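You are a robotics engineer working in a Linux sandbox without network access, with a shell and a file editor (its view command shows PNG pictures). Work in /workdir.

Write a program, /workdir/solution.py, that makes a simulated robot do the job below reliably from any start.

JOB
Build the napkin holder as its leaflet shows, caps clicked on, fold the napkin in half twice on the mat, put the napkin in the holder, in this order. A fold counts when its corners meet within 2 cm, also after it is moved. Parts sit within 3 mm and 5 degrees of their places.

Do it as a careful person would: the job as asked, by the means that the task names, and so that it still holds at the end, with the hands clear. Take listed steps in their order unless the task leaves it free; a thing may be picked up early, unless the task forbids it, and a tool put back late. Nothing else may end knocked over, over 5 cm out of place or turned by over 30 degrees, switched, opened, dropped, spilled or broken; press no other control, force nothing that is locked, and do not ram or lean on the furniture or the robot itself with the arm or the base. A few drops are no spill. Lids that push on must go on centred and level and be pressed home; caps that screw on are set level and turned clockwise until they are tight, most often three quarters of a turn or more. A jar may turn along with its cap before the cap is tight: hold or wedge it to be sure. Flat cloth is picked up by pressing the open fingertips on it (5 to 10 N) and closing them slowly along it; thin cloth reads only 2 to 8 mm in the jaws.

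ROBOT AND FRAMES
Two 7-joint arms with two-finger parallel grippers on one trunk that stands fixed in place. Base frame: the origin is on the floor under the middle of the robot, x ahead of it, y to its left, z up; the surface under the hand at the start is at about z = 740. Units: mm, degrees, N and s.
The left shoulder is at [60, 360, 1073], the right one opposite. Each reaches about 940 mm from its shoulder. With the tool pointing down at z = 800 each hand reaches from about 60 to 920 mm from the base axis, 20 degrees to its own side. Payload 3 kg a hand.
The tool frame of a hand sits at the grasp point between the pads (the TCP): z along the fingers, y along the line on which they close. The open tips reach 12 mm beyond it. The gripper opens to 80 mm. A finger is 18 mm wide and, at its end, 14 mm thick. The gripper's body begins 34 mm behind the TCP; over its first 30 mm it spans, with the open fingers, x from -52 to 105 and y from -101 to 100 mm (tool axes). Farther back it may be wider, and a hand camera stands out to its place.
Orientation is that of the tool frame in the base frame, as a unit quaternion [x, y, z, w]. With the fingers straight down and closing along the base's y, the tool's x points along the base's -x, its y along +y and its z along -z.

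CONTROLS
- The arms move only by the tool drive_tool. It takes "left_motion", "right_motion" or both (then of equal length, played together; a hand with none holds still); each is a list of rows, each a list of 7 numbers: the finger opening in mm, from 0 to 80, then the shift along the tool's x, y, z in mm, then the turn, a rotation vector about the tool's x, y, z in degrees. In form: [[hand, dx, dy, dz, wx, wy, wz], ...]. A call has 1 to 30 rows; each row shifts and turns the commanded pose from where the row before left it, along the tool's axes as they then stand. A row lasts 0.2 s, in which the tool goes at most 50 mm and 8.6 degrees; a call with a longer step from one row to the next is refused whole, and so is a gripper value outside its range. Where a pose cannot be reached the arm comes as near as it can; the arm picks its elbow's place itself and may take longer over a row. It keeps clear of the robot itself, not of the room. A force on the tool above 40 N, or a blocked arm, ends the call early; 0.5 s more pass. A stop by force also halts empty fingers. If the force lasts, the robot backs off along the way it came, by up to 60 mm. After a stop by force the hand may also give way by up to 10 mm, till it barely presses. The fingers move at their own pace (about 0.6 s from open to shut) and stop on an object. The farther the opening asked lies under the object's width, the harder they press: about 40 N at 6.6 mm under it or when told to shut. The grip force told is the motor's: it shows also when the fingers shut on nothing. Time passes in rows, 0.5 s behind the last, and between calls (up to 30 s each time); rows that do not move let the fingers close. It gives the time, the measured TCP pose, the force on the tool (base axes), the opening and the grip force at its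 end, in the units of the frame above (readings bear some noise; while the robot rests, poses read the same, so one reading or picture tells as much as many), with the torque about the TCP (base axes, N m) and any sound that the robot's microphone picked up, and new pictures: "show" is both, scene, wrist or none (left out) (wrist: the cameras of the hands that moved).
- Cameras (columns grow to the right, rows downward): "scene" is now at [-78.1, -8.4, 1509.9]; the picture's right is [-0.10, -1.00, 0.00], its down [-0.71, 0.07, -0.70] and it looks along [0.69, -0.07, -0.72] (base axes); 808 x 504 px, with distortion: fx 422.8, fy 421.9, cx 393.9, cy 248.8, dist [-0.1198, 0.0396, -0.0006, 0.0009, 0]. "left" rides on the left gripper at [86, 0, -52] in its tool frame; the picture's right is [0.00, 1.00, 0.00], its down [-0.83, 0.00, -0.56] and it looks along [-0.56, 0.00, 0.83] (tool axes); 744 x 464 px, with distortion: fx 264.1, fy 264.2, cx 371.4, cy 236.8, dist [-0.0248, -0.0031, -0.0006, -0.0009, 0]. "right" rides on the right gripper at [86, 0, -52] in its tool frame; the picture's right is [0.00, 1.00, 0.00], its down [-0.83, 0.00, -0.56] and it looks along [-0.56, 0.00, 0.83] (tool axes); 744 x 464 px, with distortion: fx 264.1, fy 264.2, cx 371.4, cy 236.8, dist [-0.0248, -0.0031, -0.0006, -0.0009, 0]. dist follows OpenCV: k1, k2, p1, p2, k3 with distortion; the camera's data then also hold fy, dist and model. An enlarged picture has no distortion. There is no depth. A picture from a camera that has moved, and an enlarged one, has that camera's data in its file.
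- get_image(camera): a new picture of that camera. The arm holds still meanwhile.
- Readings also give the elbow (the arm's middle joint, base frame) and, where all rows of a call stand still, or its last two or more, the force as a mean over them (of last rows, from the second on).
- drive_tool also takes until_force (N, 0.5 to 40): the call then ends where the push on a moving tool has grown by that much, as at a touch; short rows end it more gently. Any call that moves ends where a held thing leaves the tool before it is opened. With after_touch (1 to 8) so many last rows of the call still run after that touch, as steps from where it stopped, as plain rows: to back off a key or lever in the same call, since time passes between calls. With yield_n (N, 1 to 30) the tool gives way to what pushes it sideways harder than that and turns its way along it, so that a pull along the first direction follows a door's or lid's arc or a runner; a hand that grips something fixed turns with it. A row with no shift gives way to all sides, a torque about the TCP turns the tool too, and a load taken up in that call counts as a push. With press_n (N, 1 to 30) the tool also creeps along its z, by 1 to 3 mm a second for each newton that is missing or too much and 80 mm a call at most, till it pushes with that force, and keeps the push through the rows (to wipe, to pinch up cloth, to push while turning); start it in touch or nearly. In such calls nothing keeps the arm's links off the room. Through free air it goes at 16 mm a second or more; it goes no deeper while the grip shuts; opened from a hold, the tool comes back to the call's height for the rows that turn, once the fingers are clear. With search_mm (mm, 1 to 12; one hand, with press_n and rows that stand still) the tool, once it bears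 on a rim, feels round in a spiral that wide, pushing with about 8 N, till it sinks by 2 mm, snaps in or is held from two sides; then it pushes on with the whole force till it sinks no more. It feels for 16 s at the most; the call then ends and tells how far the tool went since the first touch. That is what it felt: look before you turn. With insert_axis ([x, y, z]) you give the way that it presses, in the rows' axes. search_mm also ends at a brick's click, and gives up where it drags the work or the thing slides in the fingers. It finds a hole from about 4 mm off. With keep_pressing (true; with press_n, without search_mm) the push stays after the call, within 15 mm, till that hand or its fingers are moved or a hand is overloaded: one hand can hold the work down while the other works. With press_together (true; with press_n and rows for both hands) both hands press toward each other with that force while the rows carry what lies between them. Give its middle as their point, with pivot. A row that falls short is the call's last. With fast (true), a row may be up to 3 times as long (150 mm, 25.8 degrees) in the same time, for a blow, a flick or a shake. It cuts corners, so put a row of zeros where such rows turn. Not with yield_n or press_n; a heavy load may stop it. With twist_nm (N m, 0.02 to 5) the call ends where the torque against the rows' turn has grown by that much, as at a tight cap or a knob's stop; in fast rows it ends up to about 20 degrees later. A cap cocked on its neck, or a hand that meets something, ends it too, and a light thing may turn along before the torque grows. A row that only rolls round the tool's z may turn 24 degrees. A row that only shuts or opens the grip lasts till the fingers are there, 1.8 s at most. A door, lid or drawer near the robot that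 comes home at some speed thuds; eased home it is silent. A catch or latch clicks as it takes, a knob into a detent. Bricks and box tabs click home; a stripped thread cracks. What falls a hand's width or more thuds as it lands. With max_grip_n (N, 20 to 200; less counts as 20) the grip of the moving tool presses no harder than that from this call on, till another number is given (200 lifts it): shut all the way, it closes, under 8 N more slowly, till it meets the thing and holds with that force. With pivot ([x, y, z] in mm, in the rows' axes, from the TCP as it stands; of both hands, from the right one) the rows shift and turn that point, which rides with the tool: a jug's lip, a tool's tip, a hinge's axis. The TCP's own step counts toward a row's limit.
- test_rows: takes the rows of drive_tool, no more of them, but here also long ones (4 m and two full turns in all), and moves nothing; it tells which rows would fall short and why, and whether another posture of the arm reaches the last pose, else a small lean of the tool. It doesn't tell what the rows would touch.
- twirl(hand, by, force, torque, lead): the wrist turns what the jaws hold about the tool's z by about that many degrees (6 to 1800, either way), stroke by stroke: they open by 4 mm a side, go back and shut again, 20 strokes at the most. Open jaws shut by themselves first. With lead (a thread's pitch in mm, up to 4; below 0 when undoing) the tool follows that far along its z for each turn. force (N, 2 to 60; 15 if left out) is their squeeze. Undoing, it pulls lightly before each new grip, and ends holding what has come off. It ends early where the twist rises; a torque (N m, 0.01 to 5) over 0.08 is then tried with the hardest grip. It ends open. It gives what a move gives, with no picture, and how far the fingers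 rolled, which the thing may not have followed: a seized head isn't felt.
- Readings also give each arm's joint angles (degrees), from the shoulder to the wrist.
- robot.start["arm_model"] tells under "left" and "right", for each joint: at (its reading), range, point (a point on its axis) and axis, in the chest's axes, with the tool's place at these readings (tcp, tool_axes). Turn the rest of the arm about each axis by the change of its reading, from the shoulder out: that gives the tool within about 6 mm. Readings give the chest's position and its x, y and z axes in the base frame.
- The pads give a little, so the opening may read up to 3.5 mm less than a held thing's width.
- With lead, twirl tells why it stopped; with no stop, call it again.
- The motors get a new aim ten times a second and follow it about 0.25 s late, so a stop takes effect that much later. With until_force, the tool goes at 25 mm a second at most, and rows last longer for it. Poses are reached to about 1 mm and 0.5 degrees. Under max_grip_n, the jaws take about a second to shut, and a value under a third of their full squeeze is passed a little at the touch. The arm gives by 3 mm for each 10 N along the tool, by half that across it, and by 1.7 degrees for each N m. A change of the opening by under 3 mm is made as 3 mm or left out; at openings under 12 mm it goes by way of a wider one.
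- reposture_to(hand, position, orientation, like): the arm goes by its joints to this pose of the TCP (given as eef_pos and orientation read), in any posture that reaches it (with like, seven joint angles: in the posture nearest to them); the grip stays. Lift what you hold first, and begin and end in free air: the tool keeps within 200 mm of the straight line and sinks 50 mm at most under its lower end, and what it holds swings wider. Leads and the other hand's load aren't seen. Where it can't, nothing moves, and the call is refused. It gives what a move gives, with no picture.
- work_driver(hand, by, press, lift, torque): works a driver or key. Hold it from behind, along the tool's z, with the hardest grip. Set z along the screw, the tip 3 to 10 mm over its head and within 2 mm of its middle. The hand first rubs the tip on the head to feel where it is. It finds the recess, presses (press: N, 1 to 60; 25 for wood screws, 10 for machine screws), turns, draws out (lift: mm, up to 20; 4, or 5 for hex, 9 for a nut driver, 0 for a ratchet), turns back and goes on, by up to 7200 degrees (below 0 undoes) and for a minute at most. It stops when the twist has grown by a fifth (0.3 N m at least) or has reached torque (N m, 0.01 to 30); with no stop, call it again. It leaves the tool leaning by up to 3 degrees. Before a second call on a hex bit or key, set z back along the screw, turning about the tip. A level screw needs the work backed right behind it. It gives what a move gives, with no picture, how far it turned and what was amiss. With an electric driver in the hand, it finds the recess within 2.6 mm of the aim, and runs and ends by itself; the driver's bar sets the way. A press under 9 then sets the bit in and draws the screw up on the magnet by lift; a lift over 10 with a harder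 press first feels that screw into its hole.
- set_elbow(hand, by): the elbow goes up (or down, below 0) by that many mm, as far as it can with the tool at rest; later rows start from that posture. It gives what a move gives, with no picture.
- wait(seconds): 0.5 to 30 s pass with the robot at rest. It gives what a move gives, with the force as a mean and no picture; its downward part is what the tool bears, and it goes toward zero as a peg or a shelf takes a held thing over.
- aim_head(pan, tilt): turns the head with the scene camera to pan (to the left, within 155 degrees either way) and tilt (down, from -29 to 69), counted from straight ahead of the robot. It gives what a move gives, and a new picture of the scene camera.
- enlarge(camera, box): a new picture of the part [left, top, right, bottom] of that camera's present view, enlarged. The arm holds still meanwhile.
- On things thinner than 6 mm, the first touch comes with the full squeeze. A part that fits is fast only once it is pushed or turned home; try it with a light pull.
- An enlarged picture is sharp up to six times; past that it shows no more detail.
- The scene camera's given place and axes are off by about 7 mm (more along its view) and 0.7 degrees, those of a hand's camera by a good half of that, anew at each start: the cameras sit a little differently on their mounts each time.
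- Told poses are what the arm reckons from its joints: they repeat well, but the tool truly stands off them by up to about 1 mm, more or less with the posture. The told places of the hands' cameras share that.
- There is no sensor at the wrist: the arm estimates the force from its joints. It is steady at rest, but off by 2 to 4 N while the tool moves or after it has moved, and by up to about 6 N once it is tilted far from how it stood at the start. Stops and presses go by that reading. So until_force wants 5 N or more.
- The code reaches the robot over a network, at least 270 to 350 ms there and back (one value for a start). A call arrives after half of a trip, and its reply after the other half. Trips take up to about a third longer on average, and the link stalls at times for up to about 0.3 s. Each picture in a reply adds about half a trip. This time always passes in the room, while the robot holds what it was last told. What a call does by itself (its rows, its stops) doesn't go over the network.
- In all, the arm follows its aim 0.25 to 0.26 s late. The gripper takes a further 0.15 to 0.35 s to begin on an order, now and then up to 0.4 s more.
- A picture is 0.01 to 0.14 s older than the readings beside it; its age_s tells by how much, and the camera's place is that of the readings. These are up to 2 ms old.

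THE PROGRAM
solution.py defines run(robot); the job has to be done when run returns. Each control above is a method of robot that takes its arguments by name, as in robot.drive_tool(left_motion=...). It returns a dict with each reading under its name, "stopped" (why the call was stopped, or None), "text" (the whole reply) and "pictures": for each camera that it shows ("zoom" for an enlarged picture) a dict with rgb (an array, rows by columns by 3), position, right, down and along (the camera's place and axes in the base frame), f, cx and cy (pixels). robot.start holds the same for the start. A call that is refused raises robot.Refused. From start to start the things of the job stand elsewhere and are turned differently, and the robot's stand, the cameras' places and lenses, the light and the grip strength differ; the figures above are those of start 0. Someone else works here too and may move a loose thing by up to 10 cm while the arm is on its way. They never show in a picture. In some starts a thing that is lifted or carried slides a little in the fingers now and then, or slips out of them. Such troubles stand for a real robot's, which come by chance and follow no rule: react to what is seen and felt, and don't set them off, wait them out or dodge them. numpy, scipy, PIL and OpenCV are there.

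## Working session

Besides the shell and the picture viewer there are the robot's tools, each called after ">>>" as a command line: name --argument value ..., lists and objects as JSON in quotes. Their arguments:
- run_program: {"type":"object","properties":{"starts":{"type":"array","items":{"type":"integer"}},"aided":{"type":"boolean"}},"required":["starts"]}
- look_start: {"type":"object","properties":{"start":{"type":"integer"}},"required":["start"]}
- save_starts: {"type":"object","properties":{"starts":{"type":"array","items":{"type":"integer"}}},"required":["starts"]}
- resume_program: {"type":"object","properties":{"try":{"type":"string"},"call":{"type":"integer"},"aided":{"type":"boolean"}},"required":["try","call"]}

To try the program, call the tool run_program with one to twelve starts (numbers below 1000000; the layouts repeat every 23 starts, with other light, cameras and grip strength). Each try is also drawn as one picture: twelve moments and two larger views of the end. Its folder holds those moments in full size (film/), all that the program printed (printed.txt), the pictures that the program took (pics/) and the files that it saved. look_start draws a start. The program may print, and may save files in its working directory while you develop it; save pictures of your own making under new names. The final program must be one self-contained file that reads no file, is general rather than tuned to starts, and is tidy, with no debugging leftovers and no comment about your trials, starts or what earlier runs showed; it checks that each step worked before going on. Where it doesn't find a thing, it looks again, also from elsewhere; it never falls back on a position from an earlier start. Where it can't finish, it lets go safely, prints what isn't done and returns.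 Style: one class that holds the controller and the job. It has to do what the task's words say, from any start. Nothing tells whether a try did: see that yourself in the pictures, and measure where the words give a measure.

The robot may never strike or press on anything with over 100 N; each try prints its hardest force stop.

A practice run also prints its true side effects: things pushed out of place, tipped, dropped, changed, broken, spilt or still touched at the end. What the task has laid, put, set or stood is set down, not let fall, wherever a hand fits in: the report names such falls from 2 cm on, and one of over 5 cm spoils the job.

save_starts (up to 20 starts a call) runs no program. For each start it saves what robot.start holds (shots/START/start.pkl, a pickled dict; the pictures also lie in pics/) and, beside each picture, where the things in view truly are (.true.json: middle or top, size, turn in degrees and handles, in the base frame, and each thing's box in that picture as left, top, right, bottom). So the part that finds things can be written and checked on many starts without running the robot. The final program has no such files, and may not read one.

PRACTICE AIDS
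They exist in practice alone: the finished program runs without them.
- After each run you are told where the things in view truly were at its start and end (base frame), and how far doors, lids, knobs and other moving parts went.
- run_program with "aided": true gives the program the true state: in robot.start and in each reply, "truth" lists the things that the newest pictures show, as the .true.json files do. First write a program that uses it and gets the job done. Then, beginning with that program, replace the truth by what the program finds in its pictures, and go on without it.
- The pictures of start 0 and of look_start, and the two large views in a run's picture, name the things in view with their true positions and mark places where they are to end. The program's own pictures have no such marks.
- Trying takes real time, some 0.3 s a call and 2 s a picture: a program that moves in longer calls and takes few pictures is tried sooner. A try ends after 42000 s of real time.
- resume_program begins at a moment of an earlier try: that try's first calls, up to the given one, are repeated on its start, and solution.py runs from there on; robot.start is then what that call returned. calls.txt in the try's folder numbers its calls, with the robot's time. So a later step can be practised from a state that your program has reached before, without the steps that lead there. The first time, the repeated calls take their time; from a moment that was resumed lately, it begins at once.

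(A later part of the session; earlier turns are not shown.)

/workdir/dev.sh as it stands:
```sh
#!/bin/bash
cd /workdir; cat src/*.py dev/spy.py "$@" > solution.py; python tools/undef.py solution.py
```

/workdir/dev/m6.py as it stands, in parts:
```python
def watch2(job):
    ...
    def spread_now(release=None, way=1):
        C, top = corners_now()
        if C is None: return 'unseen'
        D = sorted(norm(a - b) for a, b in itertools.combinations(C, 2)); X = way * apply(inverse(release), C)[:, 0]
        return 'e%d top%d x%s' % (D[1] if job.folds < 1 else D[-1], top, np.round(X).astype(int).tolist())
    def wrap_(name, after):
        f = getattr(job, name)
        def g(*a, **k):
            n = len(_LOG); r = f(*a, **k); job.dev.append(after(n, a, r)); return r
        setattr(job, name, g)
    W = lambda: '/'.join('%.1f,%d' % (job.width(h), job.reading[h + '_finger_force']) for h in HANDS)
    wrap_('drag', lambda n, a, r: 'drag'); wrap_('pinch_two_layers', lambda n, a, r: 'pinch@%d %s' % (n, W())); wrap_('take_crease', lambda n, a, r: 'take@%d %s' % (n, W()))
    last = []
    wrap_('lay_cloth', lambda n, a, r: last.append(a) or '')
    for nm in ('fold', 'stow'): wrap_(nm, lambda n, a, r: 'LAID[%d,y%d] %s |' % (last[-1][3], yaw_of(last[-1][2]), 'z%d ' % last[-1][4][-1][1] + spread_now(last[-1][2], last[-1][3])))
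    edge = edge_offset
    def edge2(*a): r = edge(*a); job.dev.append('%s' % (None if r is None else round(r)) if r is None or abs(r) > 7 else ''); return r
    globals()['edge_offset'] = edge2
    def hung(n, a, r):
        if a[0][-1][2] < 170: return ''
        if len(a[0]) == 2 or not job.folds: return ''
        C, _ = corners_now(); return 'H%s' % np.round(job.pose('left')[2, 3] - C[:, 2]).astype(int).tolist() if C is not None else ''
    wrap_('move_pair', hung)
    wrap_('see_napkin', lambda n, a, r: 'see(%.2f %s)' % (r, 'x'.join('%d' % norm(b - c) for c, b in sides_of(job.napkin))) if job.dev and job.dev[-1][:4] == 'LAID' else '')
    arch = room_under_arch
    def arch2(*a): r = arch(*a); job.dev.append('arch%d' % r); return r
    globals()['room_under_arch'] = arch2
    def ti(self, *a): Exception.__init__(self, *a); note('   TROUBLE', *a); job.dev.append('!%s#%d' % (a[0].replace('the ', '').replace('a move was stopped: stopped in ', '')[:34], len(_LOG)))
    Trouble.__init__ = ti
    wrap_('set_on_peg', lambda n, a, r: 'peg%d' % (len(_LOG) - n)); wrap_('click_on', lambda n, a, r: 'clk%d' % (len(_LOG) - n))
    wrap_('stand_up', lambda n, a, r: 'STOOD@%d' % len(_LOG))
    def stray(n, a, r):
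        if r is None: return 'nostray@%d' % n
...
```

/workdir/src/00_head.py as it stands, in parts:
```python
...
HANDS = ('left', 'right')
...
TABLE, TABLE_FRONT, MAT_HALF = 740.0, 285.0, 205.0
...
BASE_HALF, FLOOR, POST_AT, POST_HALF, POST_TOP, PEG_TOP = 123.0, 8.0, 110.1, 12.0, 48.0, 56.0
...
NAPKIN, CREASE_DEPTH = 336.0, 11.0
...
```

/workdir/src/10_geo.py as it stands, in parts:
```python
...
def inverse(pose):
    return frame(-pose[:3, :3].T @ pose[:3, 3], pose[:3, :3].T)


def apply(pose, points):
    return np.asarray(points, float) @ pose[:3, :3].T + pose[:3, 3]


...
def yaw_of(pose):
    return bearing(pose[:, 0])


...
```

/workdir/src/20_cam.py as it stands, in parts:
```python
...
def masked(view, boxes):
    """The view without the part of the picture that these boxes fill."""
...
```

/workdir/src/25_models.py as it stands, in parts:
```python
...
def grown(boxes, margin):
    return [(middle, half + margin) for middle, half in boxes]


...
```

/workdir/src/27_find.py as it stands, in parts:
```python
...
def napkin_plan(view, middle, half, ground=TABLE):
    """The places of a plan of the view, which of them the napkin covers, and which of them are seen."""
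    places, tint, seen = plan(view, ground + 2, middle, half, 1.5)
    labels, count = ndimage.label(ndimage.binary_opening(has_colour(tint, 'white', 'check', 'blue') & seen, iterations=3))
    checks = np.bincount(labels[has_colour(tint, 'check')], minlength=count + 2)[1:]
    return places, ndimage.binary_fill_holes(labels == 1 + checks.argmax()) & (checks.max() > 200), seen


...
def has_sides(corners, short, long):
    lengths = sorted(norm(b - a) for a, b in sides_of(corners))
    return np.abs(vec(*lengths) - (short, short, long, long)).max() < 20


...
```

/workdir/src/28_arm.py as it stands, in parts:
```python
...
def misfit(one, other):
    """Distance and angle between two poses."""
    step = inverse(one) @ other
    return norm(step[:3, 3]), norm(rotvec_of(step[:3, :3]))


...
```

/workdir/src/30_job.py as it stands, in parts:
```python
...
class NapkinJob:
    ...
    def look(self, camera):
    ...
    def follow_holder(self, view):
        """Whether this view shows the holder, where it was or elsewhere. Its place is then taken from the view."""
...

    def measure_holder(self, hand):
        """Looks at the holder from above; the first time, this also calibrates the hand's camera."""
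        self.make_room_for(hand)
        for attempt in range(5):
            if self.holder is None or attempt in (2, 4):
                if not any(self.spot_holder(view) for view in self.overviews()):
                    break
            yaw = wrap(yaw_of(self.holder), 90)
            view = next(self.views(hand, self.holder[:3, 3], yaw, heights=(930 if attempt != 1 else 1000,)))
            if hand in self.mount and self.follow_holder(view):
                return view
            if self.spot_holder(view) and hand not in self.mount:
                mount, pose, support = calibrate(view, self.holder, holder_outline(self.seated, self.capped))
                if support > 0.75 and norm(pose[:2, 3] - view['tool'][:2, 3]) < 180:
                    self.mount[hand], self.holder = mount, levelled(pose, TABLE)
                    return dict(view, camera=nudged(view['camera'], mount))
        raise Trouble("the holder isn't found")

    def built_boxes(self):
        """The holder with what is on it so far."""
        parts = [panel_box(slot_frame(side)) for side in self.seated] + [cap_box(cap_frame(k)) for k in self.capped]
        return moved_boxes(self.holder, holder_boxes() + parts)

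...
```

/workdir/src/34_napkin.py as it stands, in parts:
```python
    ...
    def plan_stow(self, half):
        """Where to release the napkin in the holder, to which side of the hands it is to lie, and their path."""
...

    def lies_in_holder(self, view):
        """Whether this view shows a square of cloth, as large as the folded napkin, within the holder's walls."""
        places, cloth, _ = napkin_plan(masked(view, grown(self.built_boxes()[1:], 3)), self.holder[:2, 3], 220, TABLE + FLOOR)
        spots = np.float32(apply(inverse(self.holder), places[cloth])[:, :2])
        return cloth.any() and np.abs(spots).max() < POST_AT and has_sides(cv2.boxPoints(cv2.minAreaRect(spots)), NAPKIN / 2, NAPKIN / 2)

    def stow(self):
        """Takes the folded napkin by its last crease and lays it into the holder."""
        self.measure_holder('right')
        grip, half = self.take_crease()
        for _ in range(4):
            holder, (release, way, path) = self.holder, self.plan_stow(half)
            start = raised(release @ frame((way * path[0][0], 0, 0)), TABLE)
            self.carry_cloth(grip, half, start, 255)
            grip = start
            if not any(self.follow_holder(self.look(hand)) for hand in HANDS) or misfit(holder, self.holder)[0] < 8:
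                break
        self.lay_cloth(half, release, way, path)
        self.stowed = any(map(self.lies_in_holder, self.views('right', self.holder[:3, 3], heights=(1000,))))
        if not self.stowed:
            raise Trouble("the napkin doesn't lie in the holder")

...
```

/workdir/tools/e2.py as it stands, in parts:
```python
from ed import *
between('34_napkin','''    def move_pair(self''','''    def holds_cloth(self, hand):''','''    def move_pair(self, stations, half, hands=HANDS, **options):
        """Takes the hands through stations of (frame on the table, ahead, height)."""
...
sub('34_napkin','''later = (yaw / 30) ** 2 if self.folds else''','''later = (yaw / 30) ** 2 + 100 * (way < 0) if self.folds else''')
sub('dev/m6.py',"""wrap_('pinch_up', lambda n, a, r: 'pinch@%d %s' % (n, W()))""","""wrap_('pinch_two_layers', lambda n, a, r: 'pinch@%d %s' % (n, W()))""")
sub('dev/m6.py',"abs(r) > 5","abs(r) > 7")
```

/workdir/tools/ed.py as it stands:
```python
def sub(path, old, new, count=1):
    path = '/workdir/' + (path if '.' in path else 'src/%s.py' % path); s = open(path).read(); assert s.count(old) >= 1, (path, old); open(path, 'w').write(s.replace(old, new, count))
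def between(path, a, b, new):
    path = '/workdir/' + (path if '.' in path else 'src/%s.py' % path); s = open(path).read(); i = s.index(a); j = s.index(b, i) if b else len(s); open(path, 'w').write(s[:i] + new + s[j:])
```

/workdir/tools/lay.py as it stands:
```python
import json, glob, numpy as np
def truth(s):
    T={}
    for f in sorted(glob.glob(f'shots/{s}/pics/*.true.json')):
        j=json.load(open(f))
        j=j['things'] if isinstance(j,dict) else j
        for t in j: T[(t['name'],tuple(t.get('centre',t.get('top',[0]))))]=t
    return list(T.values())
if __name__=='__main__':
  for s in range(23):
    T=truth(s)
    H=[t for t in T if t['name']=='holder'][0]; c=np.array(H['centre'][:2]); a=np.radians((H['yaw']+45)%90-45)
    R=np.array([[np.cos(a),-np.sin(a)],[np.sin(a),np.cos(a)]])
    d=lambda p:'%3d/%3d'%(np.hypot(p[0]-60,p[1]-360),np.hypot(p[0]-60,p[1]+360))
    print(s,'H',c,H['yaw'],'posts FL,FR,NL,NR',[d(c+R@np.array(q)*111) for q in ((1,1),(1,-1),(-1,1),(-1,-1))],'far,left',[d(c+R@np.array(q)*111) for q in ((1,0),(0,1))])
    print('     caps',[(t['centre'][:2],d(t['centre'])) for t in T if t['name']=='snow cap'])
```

```bash
cd /workdir/tools && python3 - <<'E'
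from ed import *
sub('30_job', '''    def measure_holder(self, hand):''', '''    def holder_has_moved(self, view):
        """Whether this view shows the holder elsewhere. Only then is its place taken from the view."""
        before = self.holder
        if self.follow_holder(view) and np.greater(misfit(before, self.holder), (7, 3)).any():
            return True
        self.holder = before
        return False

    def measure_holder(self, hand):''')
sub('34_napkin', '                self.follow_holder(view)\n', '                self.holder_has_moved(view)\n')
sub('34_napkin', 'holder, (release, way, path) = self.holder, self.plan_stow(half)', 'release, way, path = self.plan_stow(half)')
sub('34_napkin', 'if not any(self.follow_holder(self.look(hand)) for hand in HANDS) or misfit(holder, self.holder)[0] < 8:', 'if not any(self.holder_has_moved(self.look(hand)) for hand in HANDS):')
between('34_napkin', '    def lies_in_holder', '    def stow', '''    def lies_in_holder(self, view):
        """Whether this view shows a square of cloth within the holder's walls, as large as the folded napkin with its bulge."""
        places, cloth, _ = napkin_plan(masked(view, grown(self.built_boxes()[1:], 3)), self.holder[:2, 3], 220, TABLE + FLOOR)
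        spots, side = np.float32(apply(inverse(self.holder), places[cloth])[:, :2]), NAPKIN / 2 + 6
        return cloth.any() and np.abs(spots).max() < POST_AT and has_sides(cv2.boxPoints(cv2.minAreaRect(spots)), side, side)

''')
sub('dev/m6.py', "(last[-1][3], yaw_of(last[-1][2]), 'z%d ' % last[-1][4][-1][1] + spread_now(last[-1][2], last[-1][3]))", "(last[-1][2], yaw_of(last[-1][1]), 'z%d ' % last[-1][3][-1][1] + spread_now(last[-1][1], last[-1][2]))")
sub('dev/m6.py', "for nm in ('fold', 'stow')", "for nm in ('fold', 'stow', 'lay_again')")
sub('dev/m6.py', "D[1] if job.folds < 1 else", "D[1] if job.folds < 2 else")
between('dev/m6.py', "    def hung(", "    wrap_('see_napkin'", "    wrap_('holder_has_moved', lambda n, a, r: 'MOVED@%d' % n if r else ''); wrap_('follow_holder', lambda n, a, r: '' if r else 'lost@%d' % n)\n")
between('dev/m6.py', "    arch = room", "    def ti(", "")
E
cd .. && ./dev.sh dev/m6.py dev/lay.py && cat src/32_build.py
```

```text
    # ------------------------------------------------------------ building the holder

    def plan_panel(self, panels, sides):
        """The hand, panel, grasp and seat that leave the most room."""
        options = []
        for panel in panels:
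            obstacles = self.obstacles(but=panel, above=panel[2, 3])
            for hand, lean in itertools.product(HANDS, (0, 12, -12)):
                grasp = tool((-19, 0, 32), 0, lean)

                def cost(pose):
                    effort = strain(hand, pose @ grasp)
                    return effort + crowding(pose @ grasp, 16, obstacles) / 10 if effort < np.inf else effort
                source = min((panel @ end for end in ENDS), key=cost)
                side, seat = min(((side, slot_frame(side) @ end) for side in sides for end in ENDS),
                                 key=lambda pair: cost(self.holder @ pair[1]))
                total = cost(source) + cost(self.holder @ seat) + abs(lean) / 2
                options.append((total, hand, source, grasp, side, seat))
        total, *best = min(options, key=lambda option: option[0])
        if total == np.inf:
            raise Trouble('no panel can be brought to its slots')
        return best

    def slot_in(self, hand, seat):
        """Rolls the panel so that one bottom edge leads, slides that edge into both slots, rights the panel and
        lowers it. The loose holder gives way to the panel and so lines up with it."""
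        inward = np.sign(apply(inverse(self.holder @ seat), shoulder(hand))[1])
        edge = frame((0, inward * PANEL_THICK / 2, 0))

        def entering(along, aside, depth, roll):
            lead = frame((along, inward * aside, POST_TOP - FLOOR - depth), turn((-inward * roll, 0, 0)))
            return seat @ lead @ inverse(edge)

        def locate_held(view, pose):
            pose, support = track(dict(view, covered=view['body']), panel_outline(whole=True), pose, (1.2, 0.8, 1, 0.4), tilt=0.4)
            if support < 0.55:
                raise Misfit('the panel has shifted in the fingers')
            return pose

        above = entering(0, 0.8, -9, 15)
        holder = self.line_up(hand, panel_box, above, locate_held)
        grasp = inverse(self.held[hand])
        self.settle(hand, holder @ above @ grasp, 0.7)
        stages = [(0, 0.8, -2, 15), (0, 0.8, 2.2, 15), (3, 0.8, 2.6, 15), (3, 0.8, 2.6, 15), (-3, 0.8, 3, 15), (-3, 0.8, 3, 15),
                  (-1.5, 3, 3.6, 15), (-1.5, 5, 4.2, 15), (-1.5, 5, 4.5, 10), (-1.5, 4.5, 7, 4), (-1.5, 4.5, 12, 0)]
        self.move({hand: [holder @ entering(*stage) @ grasp for stage in stages]}, step=1.5, tolerance=10)
        home = (holder @ seat @ grasp)[2, 3]
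        self.drive({hand: [raised(self.pose(hand), home - 1.5)]}, step=4, until_force=10)
        if self.pose(hand)[2, 3] > home + 2:
            raise Misfit("the panel doesn't go into its slots")

    def regrip_panel(self, hand, grasp):
        """Stands the held panel on the holder's floor, which levels it, and takes it anew."""
        self.held[hand] = inverse(grasp)
        panel = self.set_down(hand)
        self.loosen(hand, 14)
        self.move({hand: [panel @ grasp]}, step=3)
        view = self.look(hand)
        panel, support = track(dict(view, covered=view['body']), panel_outline(whole=True), panel, (10, 2, 0.5, 1))
        panel = levelled(panel, TABLE + FLOOR)
        if support > 0.55:
            self.move({hand: [panel @ grasp]}, step=3, tolerance=1.5)
        self.take(hand, panel, (3, 8))
        self.rise([hand], 850)

    def plan_stray(self, panel):
        """The hand, the panel's pose and the grasp with which to take a fallen panel:
        by its faces if it still stands on edge, else by its long edges near one end."""
        obstacles, options = self.obstacles(above=apply(panel, [(-PANEL_HALF, 0, 0), (PANEL_HALF, 0, 0)])[:, 2].min()), []
        grasps = [(0, 18, tool((-x, 0, 32), 0)) for x in (19, 50, -20)]
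        grasps += [(5, 54, tool((x, face * 9.5, PANEL_HIGH / 2), 180, 90, -90 * face)) for x in (80, 60, 40) for face in (1, -1)]
        for hand, end, (effort, opening, grasp) in itertools.product(HANDS, ENDS, grasps):
            pose = panel @ end @ grasp
            lean = norm(yaw_and_lean(pose)[1])
            if lean < 50:
                effort += (lean / 20) ** 2 + strain(hand, pose) + crowding(pose, opening, obstacles) / 3
                options.append((effort, hand, panel @ end, grasp, opening))
        effort, *best = min(options, key=lambda option: option[0], default=(np.inf,))
        if effort == np.inf:
            raise Trouble("the hands can't get at the fallen panel")
        return best

    def hand_over(self, giver, taker):
        """Passes a panel that one hand holds by its long edges to the other hand, which takes it by its faces."""
        given = inverse(self.held[giver])
        grasp = tool((given[0, 3] - 100, 0, 32), 0)
        stances = [frame((x, 0, 930), spin(yaw) @ turn((45 * np.sign(given[1, 3]), 0, 0))) for x in (480, 540) for yaw in range(0, 360, 20)]
        panel = min((pose for pose in stances if SIDE[giver] * (pose @ given)[1, 2] < -0.6),
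                    key=lambda pose: strain(giver, pose @ given) + strain(taker, pose @ grasp))
        self.grip[taker] = 36.0
        self.travel({giver: panel @ given}, step=25)
        self.travel({taker: panel @ grasp @ frame((0, 0, -170))})
        self.move({taker: [panel @ grasp @ frame((0, 0, -40))]}, step=20)
        self.move({taker: [panel @ grasp]}, step=8, until_force=12)
        self.take(taker, panel, (3, 8))
        self.set_grip([giver], 60)
        del self.held[giver]
        self.move({giver: [self.pose(giver) @ frame((0, 0, -170))]}, step=15)
        self.park(giver)

    def stand_up(self, panel):
        """Takes a fallen panel and stands it on the holder's floor, unless it stands already. Returns its pose."""
        ground = self.ground(panel[:3, 3])
        if panel[2, 2] > 0.996 and abs(panel[2, 3] - ground[2]) < 5:
            return levelled(panel, ground[2])
        hand, panel, grasp, opening = self.plan_stray(panel)
        flat, goal = opening > PANEL_HIGH, panel @ grasp
        self.make_room_for(hand)
        self.grip[hand] = float(opening)
        self.travel({hand: goal @ frame((0, 0, -70))})
        self.move({hand: [goal @ frame((0, 0, -20))]}, step=10, tolerance=2)
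        self.drive({hand: [goal @ frame((0, 0, 3 * flat))]}, step=2, until_force=7)
        self.take(hand, panel, (35, 42) if flat else (3, 8))
        self.rise([hand], TRAVEL)
        if flat:
            giver, hand = sorted(HANDS, key=lambda other: other != hand)
            self.hand_over(giver, hand)
        panel = self.set_down(hand)
        self.let_go(hand)
        return panel

    def fit_panel(self, colour, sides):
        def locate(view, pose):
            found, support = track(view, panel_outline(), pose, (6, 4, 0.5, 1.5))
            if support < 0.8 or panel_colour(view, found) != colour:
                self.doubts.append(pose[:3, 3])
                raise Trouble(f"the {colour} panel isn't where it was")
            return levelled(found, pose[2, 3])

        self.measure_holder('right')
        panels = self.panels_in_rack(colour, len(sides))
        stray = self.find_stray(colour) if len(panels) < len(sides) else None
        if stray is not None:
            panels = [self.stand_up(stray)]
        if not panels:
            self.doubts.clear()
            raise Trouble(f'no {colour} panel is found')
        hand, source, grasp, side, seat = self.plan_panel(panels, sides)
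        self.pick(hand, source, locate, grasp, 18, (3, 8))
        for attempt in itertools.count():
            try:
                self.slot_in(hand, seat)
                break
            except Misfit:
                if attempt == 3:
                    raise
                self.regrip_panel(hand, grasp)
        self.let_go(hand)
        self.seated.add(side)
        self.loose_panels, self.doubts = [], []

    def plan_cap(self):
        """The hand, cap, grasp, corner and seat to go on with. Caps that are hard to get at go first, and so do the
        near posts. The seat is None if the cap has to go by way of the holder's floor, for another hand or grasp."""
        styles = list(itertools.product(HANDS, (0, 12, -12, 18, -18, 24, -24), (0, 3)))

        def ways_at(place, obstacles):
            ways, obstacles = {}, obstacles[norm(obstacles - place) < 260]
            for hand, lean, higher in styles:
                grasp = tool((0, 0, 14.3 + abs(lean) / 9 + higher), 0, lean)
                poses = (frame(place, spin(yaw)) for yaw in range(-180, 180, 10))
                efforts = [(strain(hand, pose @ grasp) + abs(twist(hand, pose @ grasp) - 45) / 200, pose) for pose in poses]
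                cost, pose = cheapest(efforts, lambda pose: crowding(pose @ grasp, 34, obstacles), enough=36)
                if pose is not None:
                    ways[hand, lean, higher] = (cost + abs(lean) / 8 + higher / 2, pose, grasp)
            return ways

        picks = [ways_at(cap[:3, 3], self.obstacles(but=cap, above=cap[2, 3])) for cap in self.loose_caps]
        options = []
        for corner in set(range(4)) - self.capped:
            post = (self.holder @ cap_frame(corner))[:3, 3]
            for placing, (effort, seat, _) in ways_at(post, self.obstacles(above=TABLE + PEG_TOP)).items():
                for ways in filter(None, picks):
                    hardness = min(20, *(way[0] for way in ways.values()))
                    options += [(cost + effort + 80 * (taking != placing) + 0.03 * post[0] - 1.5 * hardness,
                                 taking[0], source, grasp, corner, inverse(self.holder) @ seat if taking == placing else None)
                                for taking, (cost, source, grasp) in ways.items()]
        if not options:
            raise Trouble('no cap can be brought to a post')
        return min(options, key=lambda option: option[0])[1:]

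    def locate_cap(self, view, pose):
        """The cap's pose in a close view, which also tells whether it has fallen over."""
        middle = apply(pose, (0, 0, CAP_HIGH / 2))
        caps = self.caps_in(view, middle[:2], 30, fallen=True)
        if not caps:
            self.doubts.append(middle)
            raise Trouble("the cap isn't where it was")
        cap = min(caps, key=lambda cap: norm(cap[:3, 3] - pose[:3, 3]))
        if cap[:3, 2] @ pose[:3, 2] < 0.9:
            self.fallen_cap = cap if cap[2, 2] < 0.5 else None
            raise Trouble("the cap isn't turned as it seemed to be")
        return cap if cap[2, 2] < 0.5 else frame(cap[:3, 3], pose[:3, :3])

    def stand_cap_up(self):
        """Takes the fallen cap with the fingers leaning toward its open end, leans them the other way and sets it down
        in front of the holder, where it tips onto its rim. They can lean farther where that lifts the camera."""
        cap, self.fallen_cap = self.fallen_cap, None
        lying, options = cap @ inverse(ON_ITS_SIDE), []
        self.loose_caps = [other for other in self.loose_caps if norm(other[:2, 3] - lying[:2, 3]) > 15]
        obstacles = self.obstacles(above=lying[2, 3])
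        for hand, (yaw, most, back) in itertools.product(HANDS, ((0, 44, 28), (180, 28, 44))):
            for lean in range(most, -30, -8):
                pose = lying @ tool((-4.5, 0, CAP_RADIUS), yaw, lean, 180) @ frame((0, 0, -3.5 - abs(lean) / 8))
                options.append((strain(hand, pose) + crowding(pose, 34, obstacles) + ((90 - lean - back) / 12) ** 2, hand, pose, yaw, back))
        cost, hand, pose, yaw, back = min(options, key=lambda option: option[0])
        if cost == np.inf:
            raise Trouble("the hands can't get at the fallen cap")
        self.pick(hand, cap, self.locate_cap, inverse(cap) @ pose, 34, (17, 24))
        place, obstacles = vec(max(self.holder[0, 3] - 215, TABLE_FRONT + 45), self.holder[1, 3], TABLE + 18), self.obstacles()
        goal = min((tool(place, yaw + toward, back, toward) for toward in range(0, 360, 20)),
                   key=lambda pose: strain(hand, pose) + crowding(pose, 36, obstacles))
        self.travel({hand: shifted(goal, (0, 0, 25))})
        self.drive({hand: [shifted(goal, (0, 0, -6))]}, step=3, until_force=8)
        self.let_go(hand)

    def fit_cap(self):
        if self.fallen_cap is not None:
            return self.stand_cap_up()
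        self.measure_holder('right')
        self.see_caps()
        if not self.loose_caps:
            self.doubts.clear()
        hand, source, grasp, corner, seat = self.plan_cap()
        self.pick(hand, source, self.locate_cap, grasp, 34, (17, 24))
        self.held[hand][1, 3] = 0
        if seat is None:
            return self.free_hands()
        snaps = self.snaps
        self.set_on_peg(hand, seat)
        self.let_go(hand)
        self.capped.add(corner)
        if self.snaps > snaps:
            self.clicked.add(corner)

    def set_on_peg(self, hand, seat):
        """Lowers the held cap over the peg with a light push. If it bears on the peg's top, it feels round in a spiral."""
        above, grasp = seat @ frame((0, 0, 13)), inverse(self.held[hand])
        for _ in range(3):
            holder = self.line_up(hand, cap_box, above)
            self.settle(hand, holder @ above @ grasp, 0.7)
            home = (holder @ seat @ grasp)[2, 3]
            for radius in (2.5, 4.5, None):
                self.drive({hand: [raised(self.pose(hand), home - 1.5)]}, step=1.5, until_force=7)
                touch = self.pose(hand)
                if touch[2, 3] < home + 3.5:
                    return
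                if radius:
                    turns = np.arange(0, radius, 0.09)
                    self.drive({hand: [shifted(touch, heading(400 * t) * t - (0, 0, 1.8)) for t in turns]}, step=5)
            self.rise([hand], 850)
        raise Misfit("the cap doesn't go over its peg")

    def click_on(self):
        """Presses on the top of a cap that sits on its peg, with the shut fingertips, till it clicks."""
        corner, snaps = min(self.capped - self.clicked), self.snaps
        hand = min(HANDS, key=lambda hand: norm((self.holder @ cap_frame(corner))[:3, 3] - shoulder(hand)) + 60 * SIDE[hand])
        self.make_room_for(hand)
        self.grip[hand] = 0.0
        for force in (27, 35, 37):
            top = apply(self.holder @ cap_frame(corner), (0, 0, CAP_HIGH))
            obstacles = self.obstacles(above=top[2])
            poses = (leaning(hand, top, yaw) @ frame((0, 0, -12)) for yaw in range(-180, 180, 30))
            touching = min(poses, key=lambda pose: norm(yaw_and_lean(pose)[1]) + strain(hand, pose) + crowding(pose, 0, obstacles))
            self.travel({hand: shifted(touching, (0, 0, 30))})
            if self.track_holder(self.look(hand)) is None or norm(apply(self.holder @ cap_frame(corner), (0, 0, CAP_HIGH)) - top) > 5:
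                self.measure_holder(hand)
                continue
            touching = shifted(touching, apply(self.holder @ cap_frame(corner), (0, 0, CAP_HIGH)) - top)
            push = unit(touching[:3, 2] + (0, 0, -1))
            self.move({hand: [shifted(touching, (0, 0, 8))]}, step=8, tolerance=1.5)
            self.drive({hand: [touching, shifted(touching, push * (0.5 * force + 1))]}, step=1.2, until_force=force)
            self.rise([hand], 850)
            if self.snaps > snaps:
                return self.clicked.add(corner)
        raise Trouble("the cap doesn't click on")

    def build(self):
        for colour, sides in (('blue', {1, 3}), ('white', {0, 2})):
            self.persist(lambda: self.fit_panel(colour, sides - self.seated), lambda: sides <= self.seated, 12)
        self.persist(lambda: self.click_on() if self.capped - self.clicked else self.fit_cap(), lambda: len(self.clicked) == 4, 24)
```

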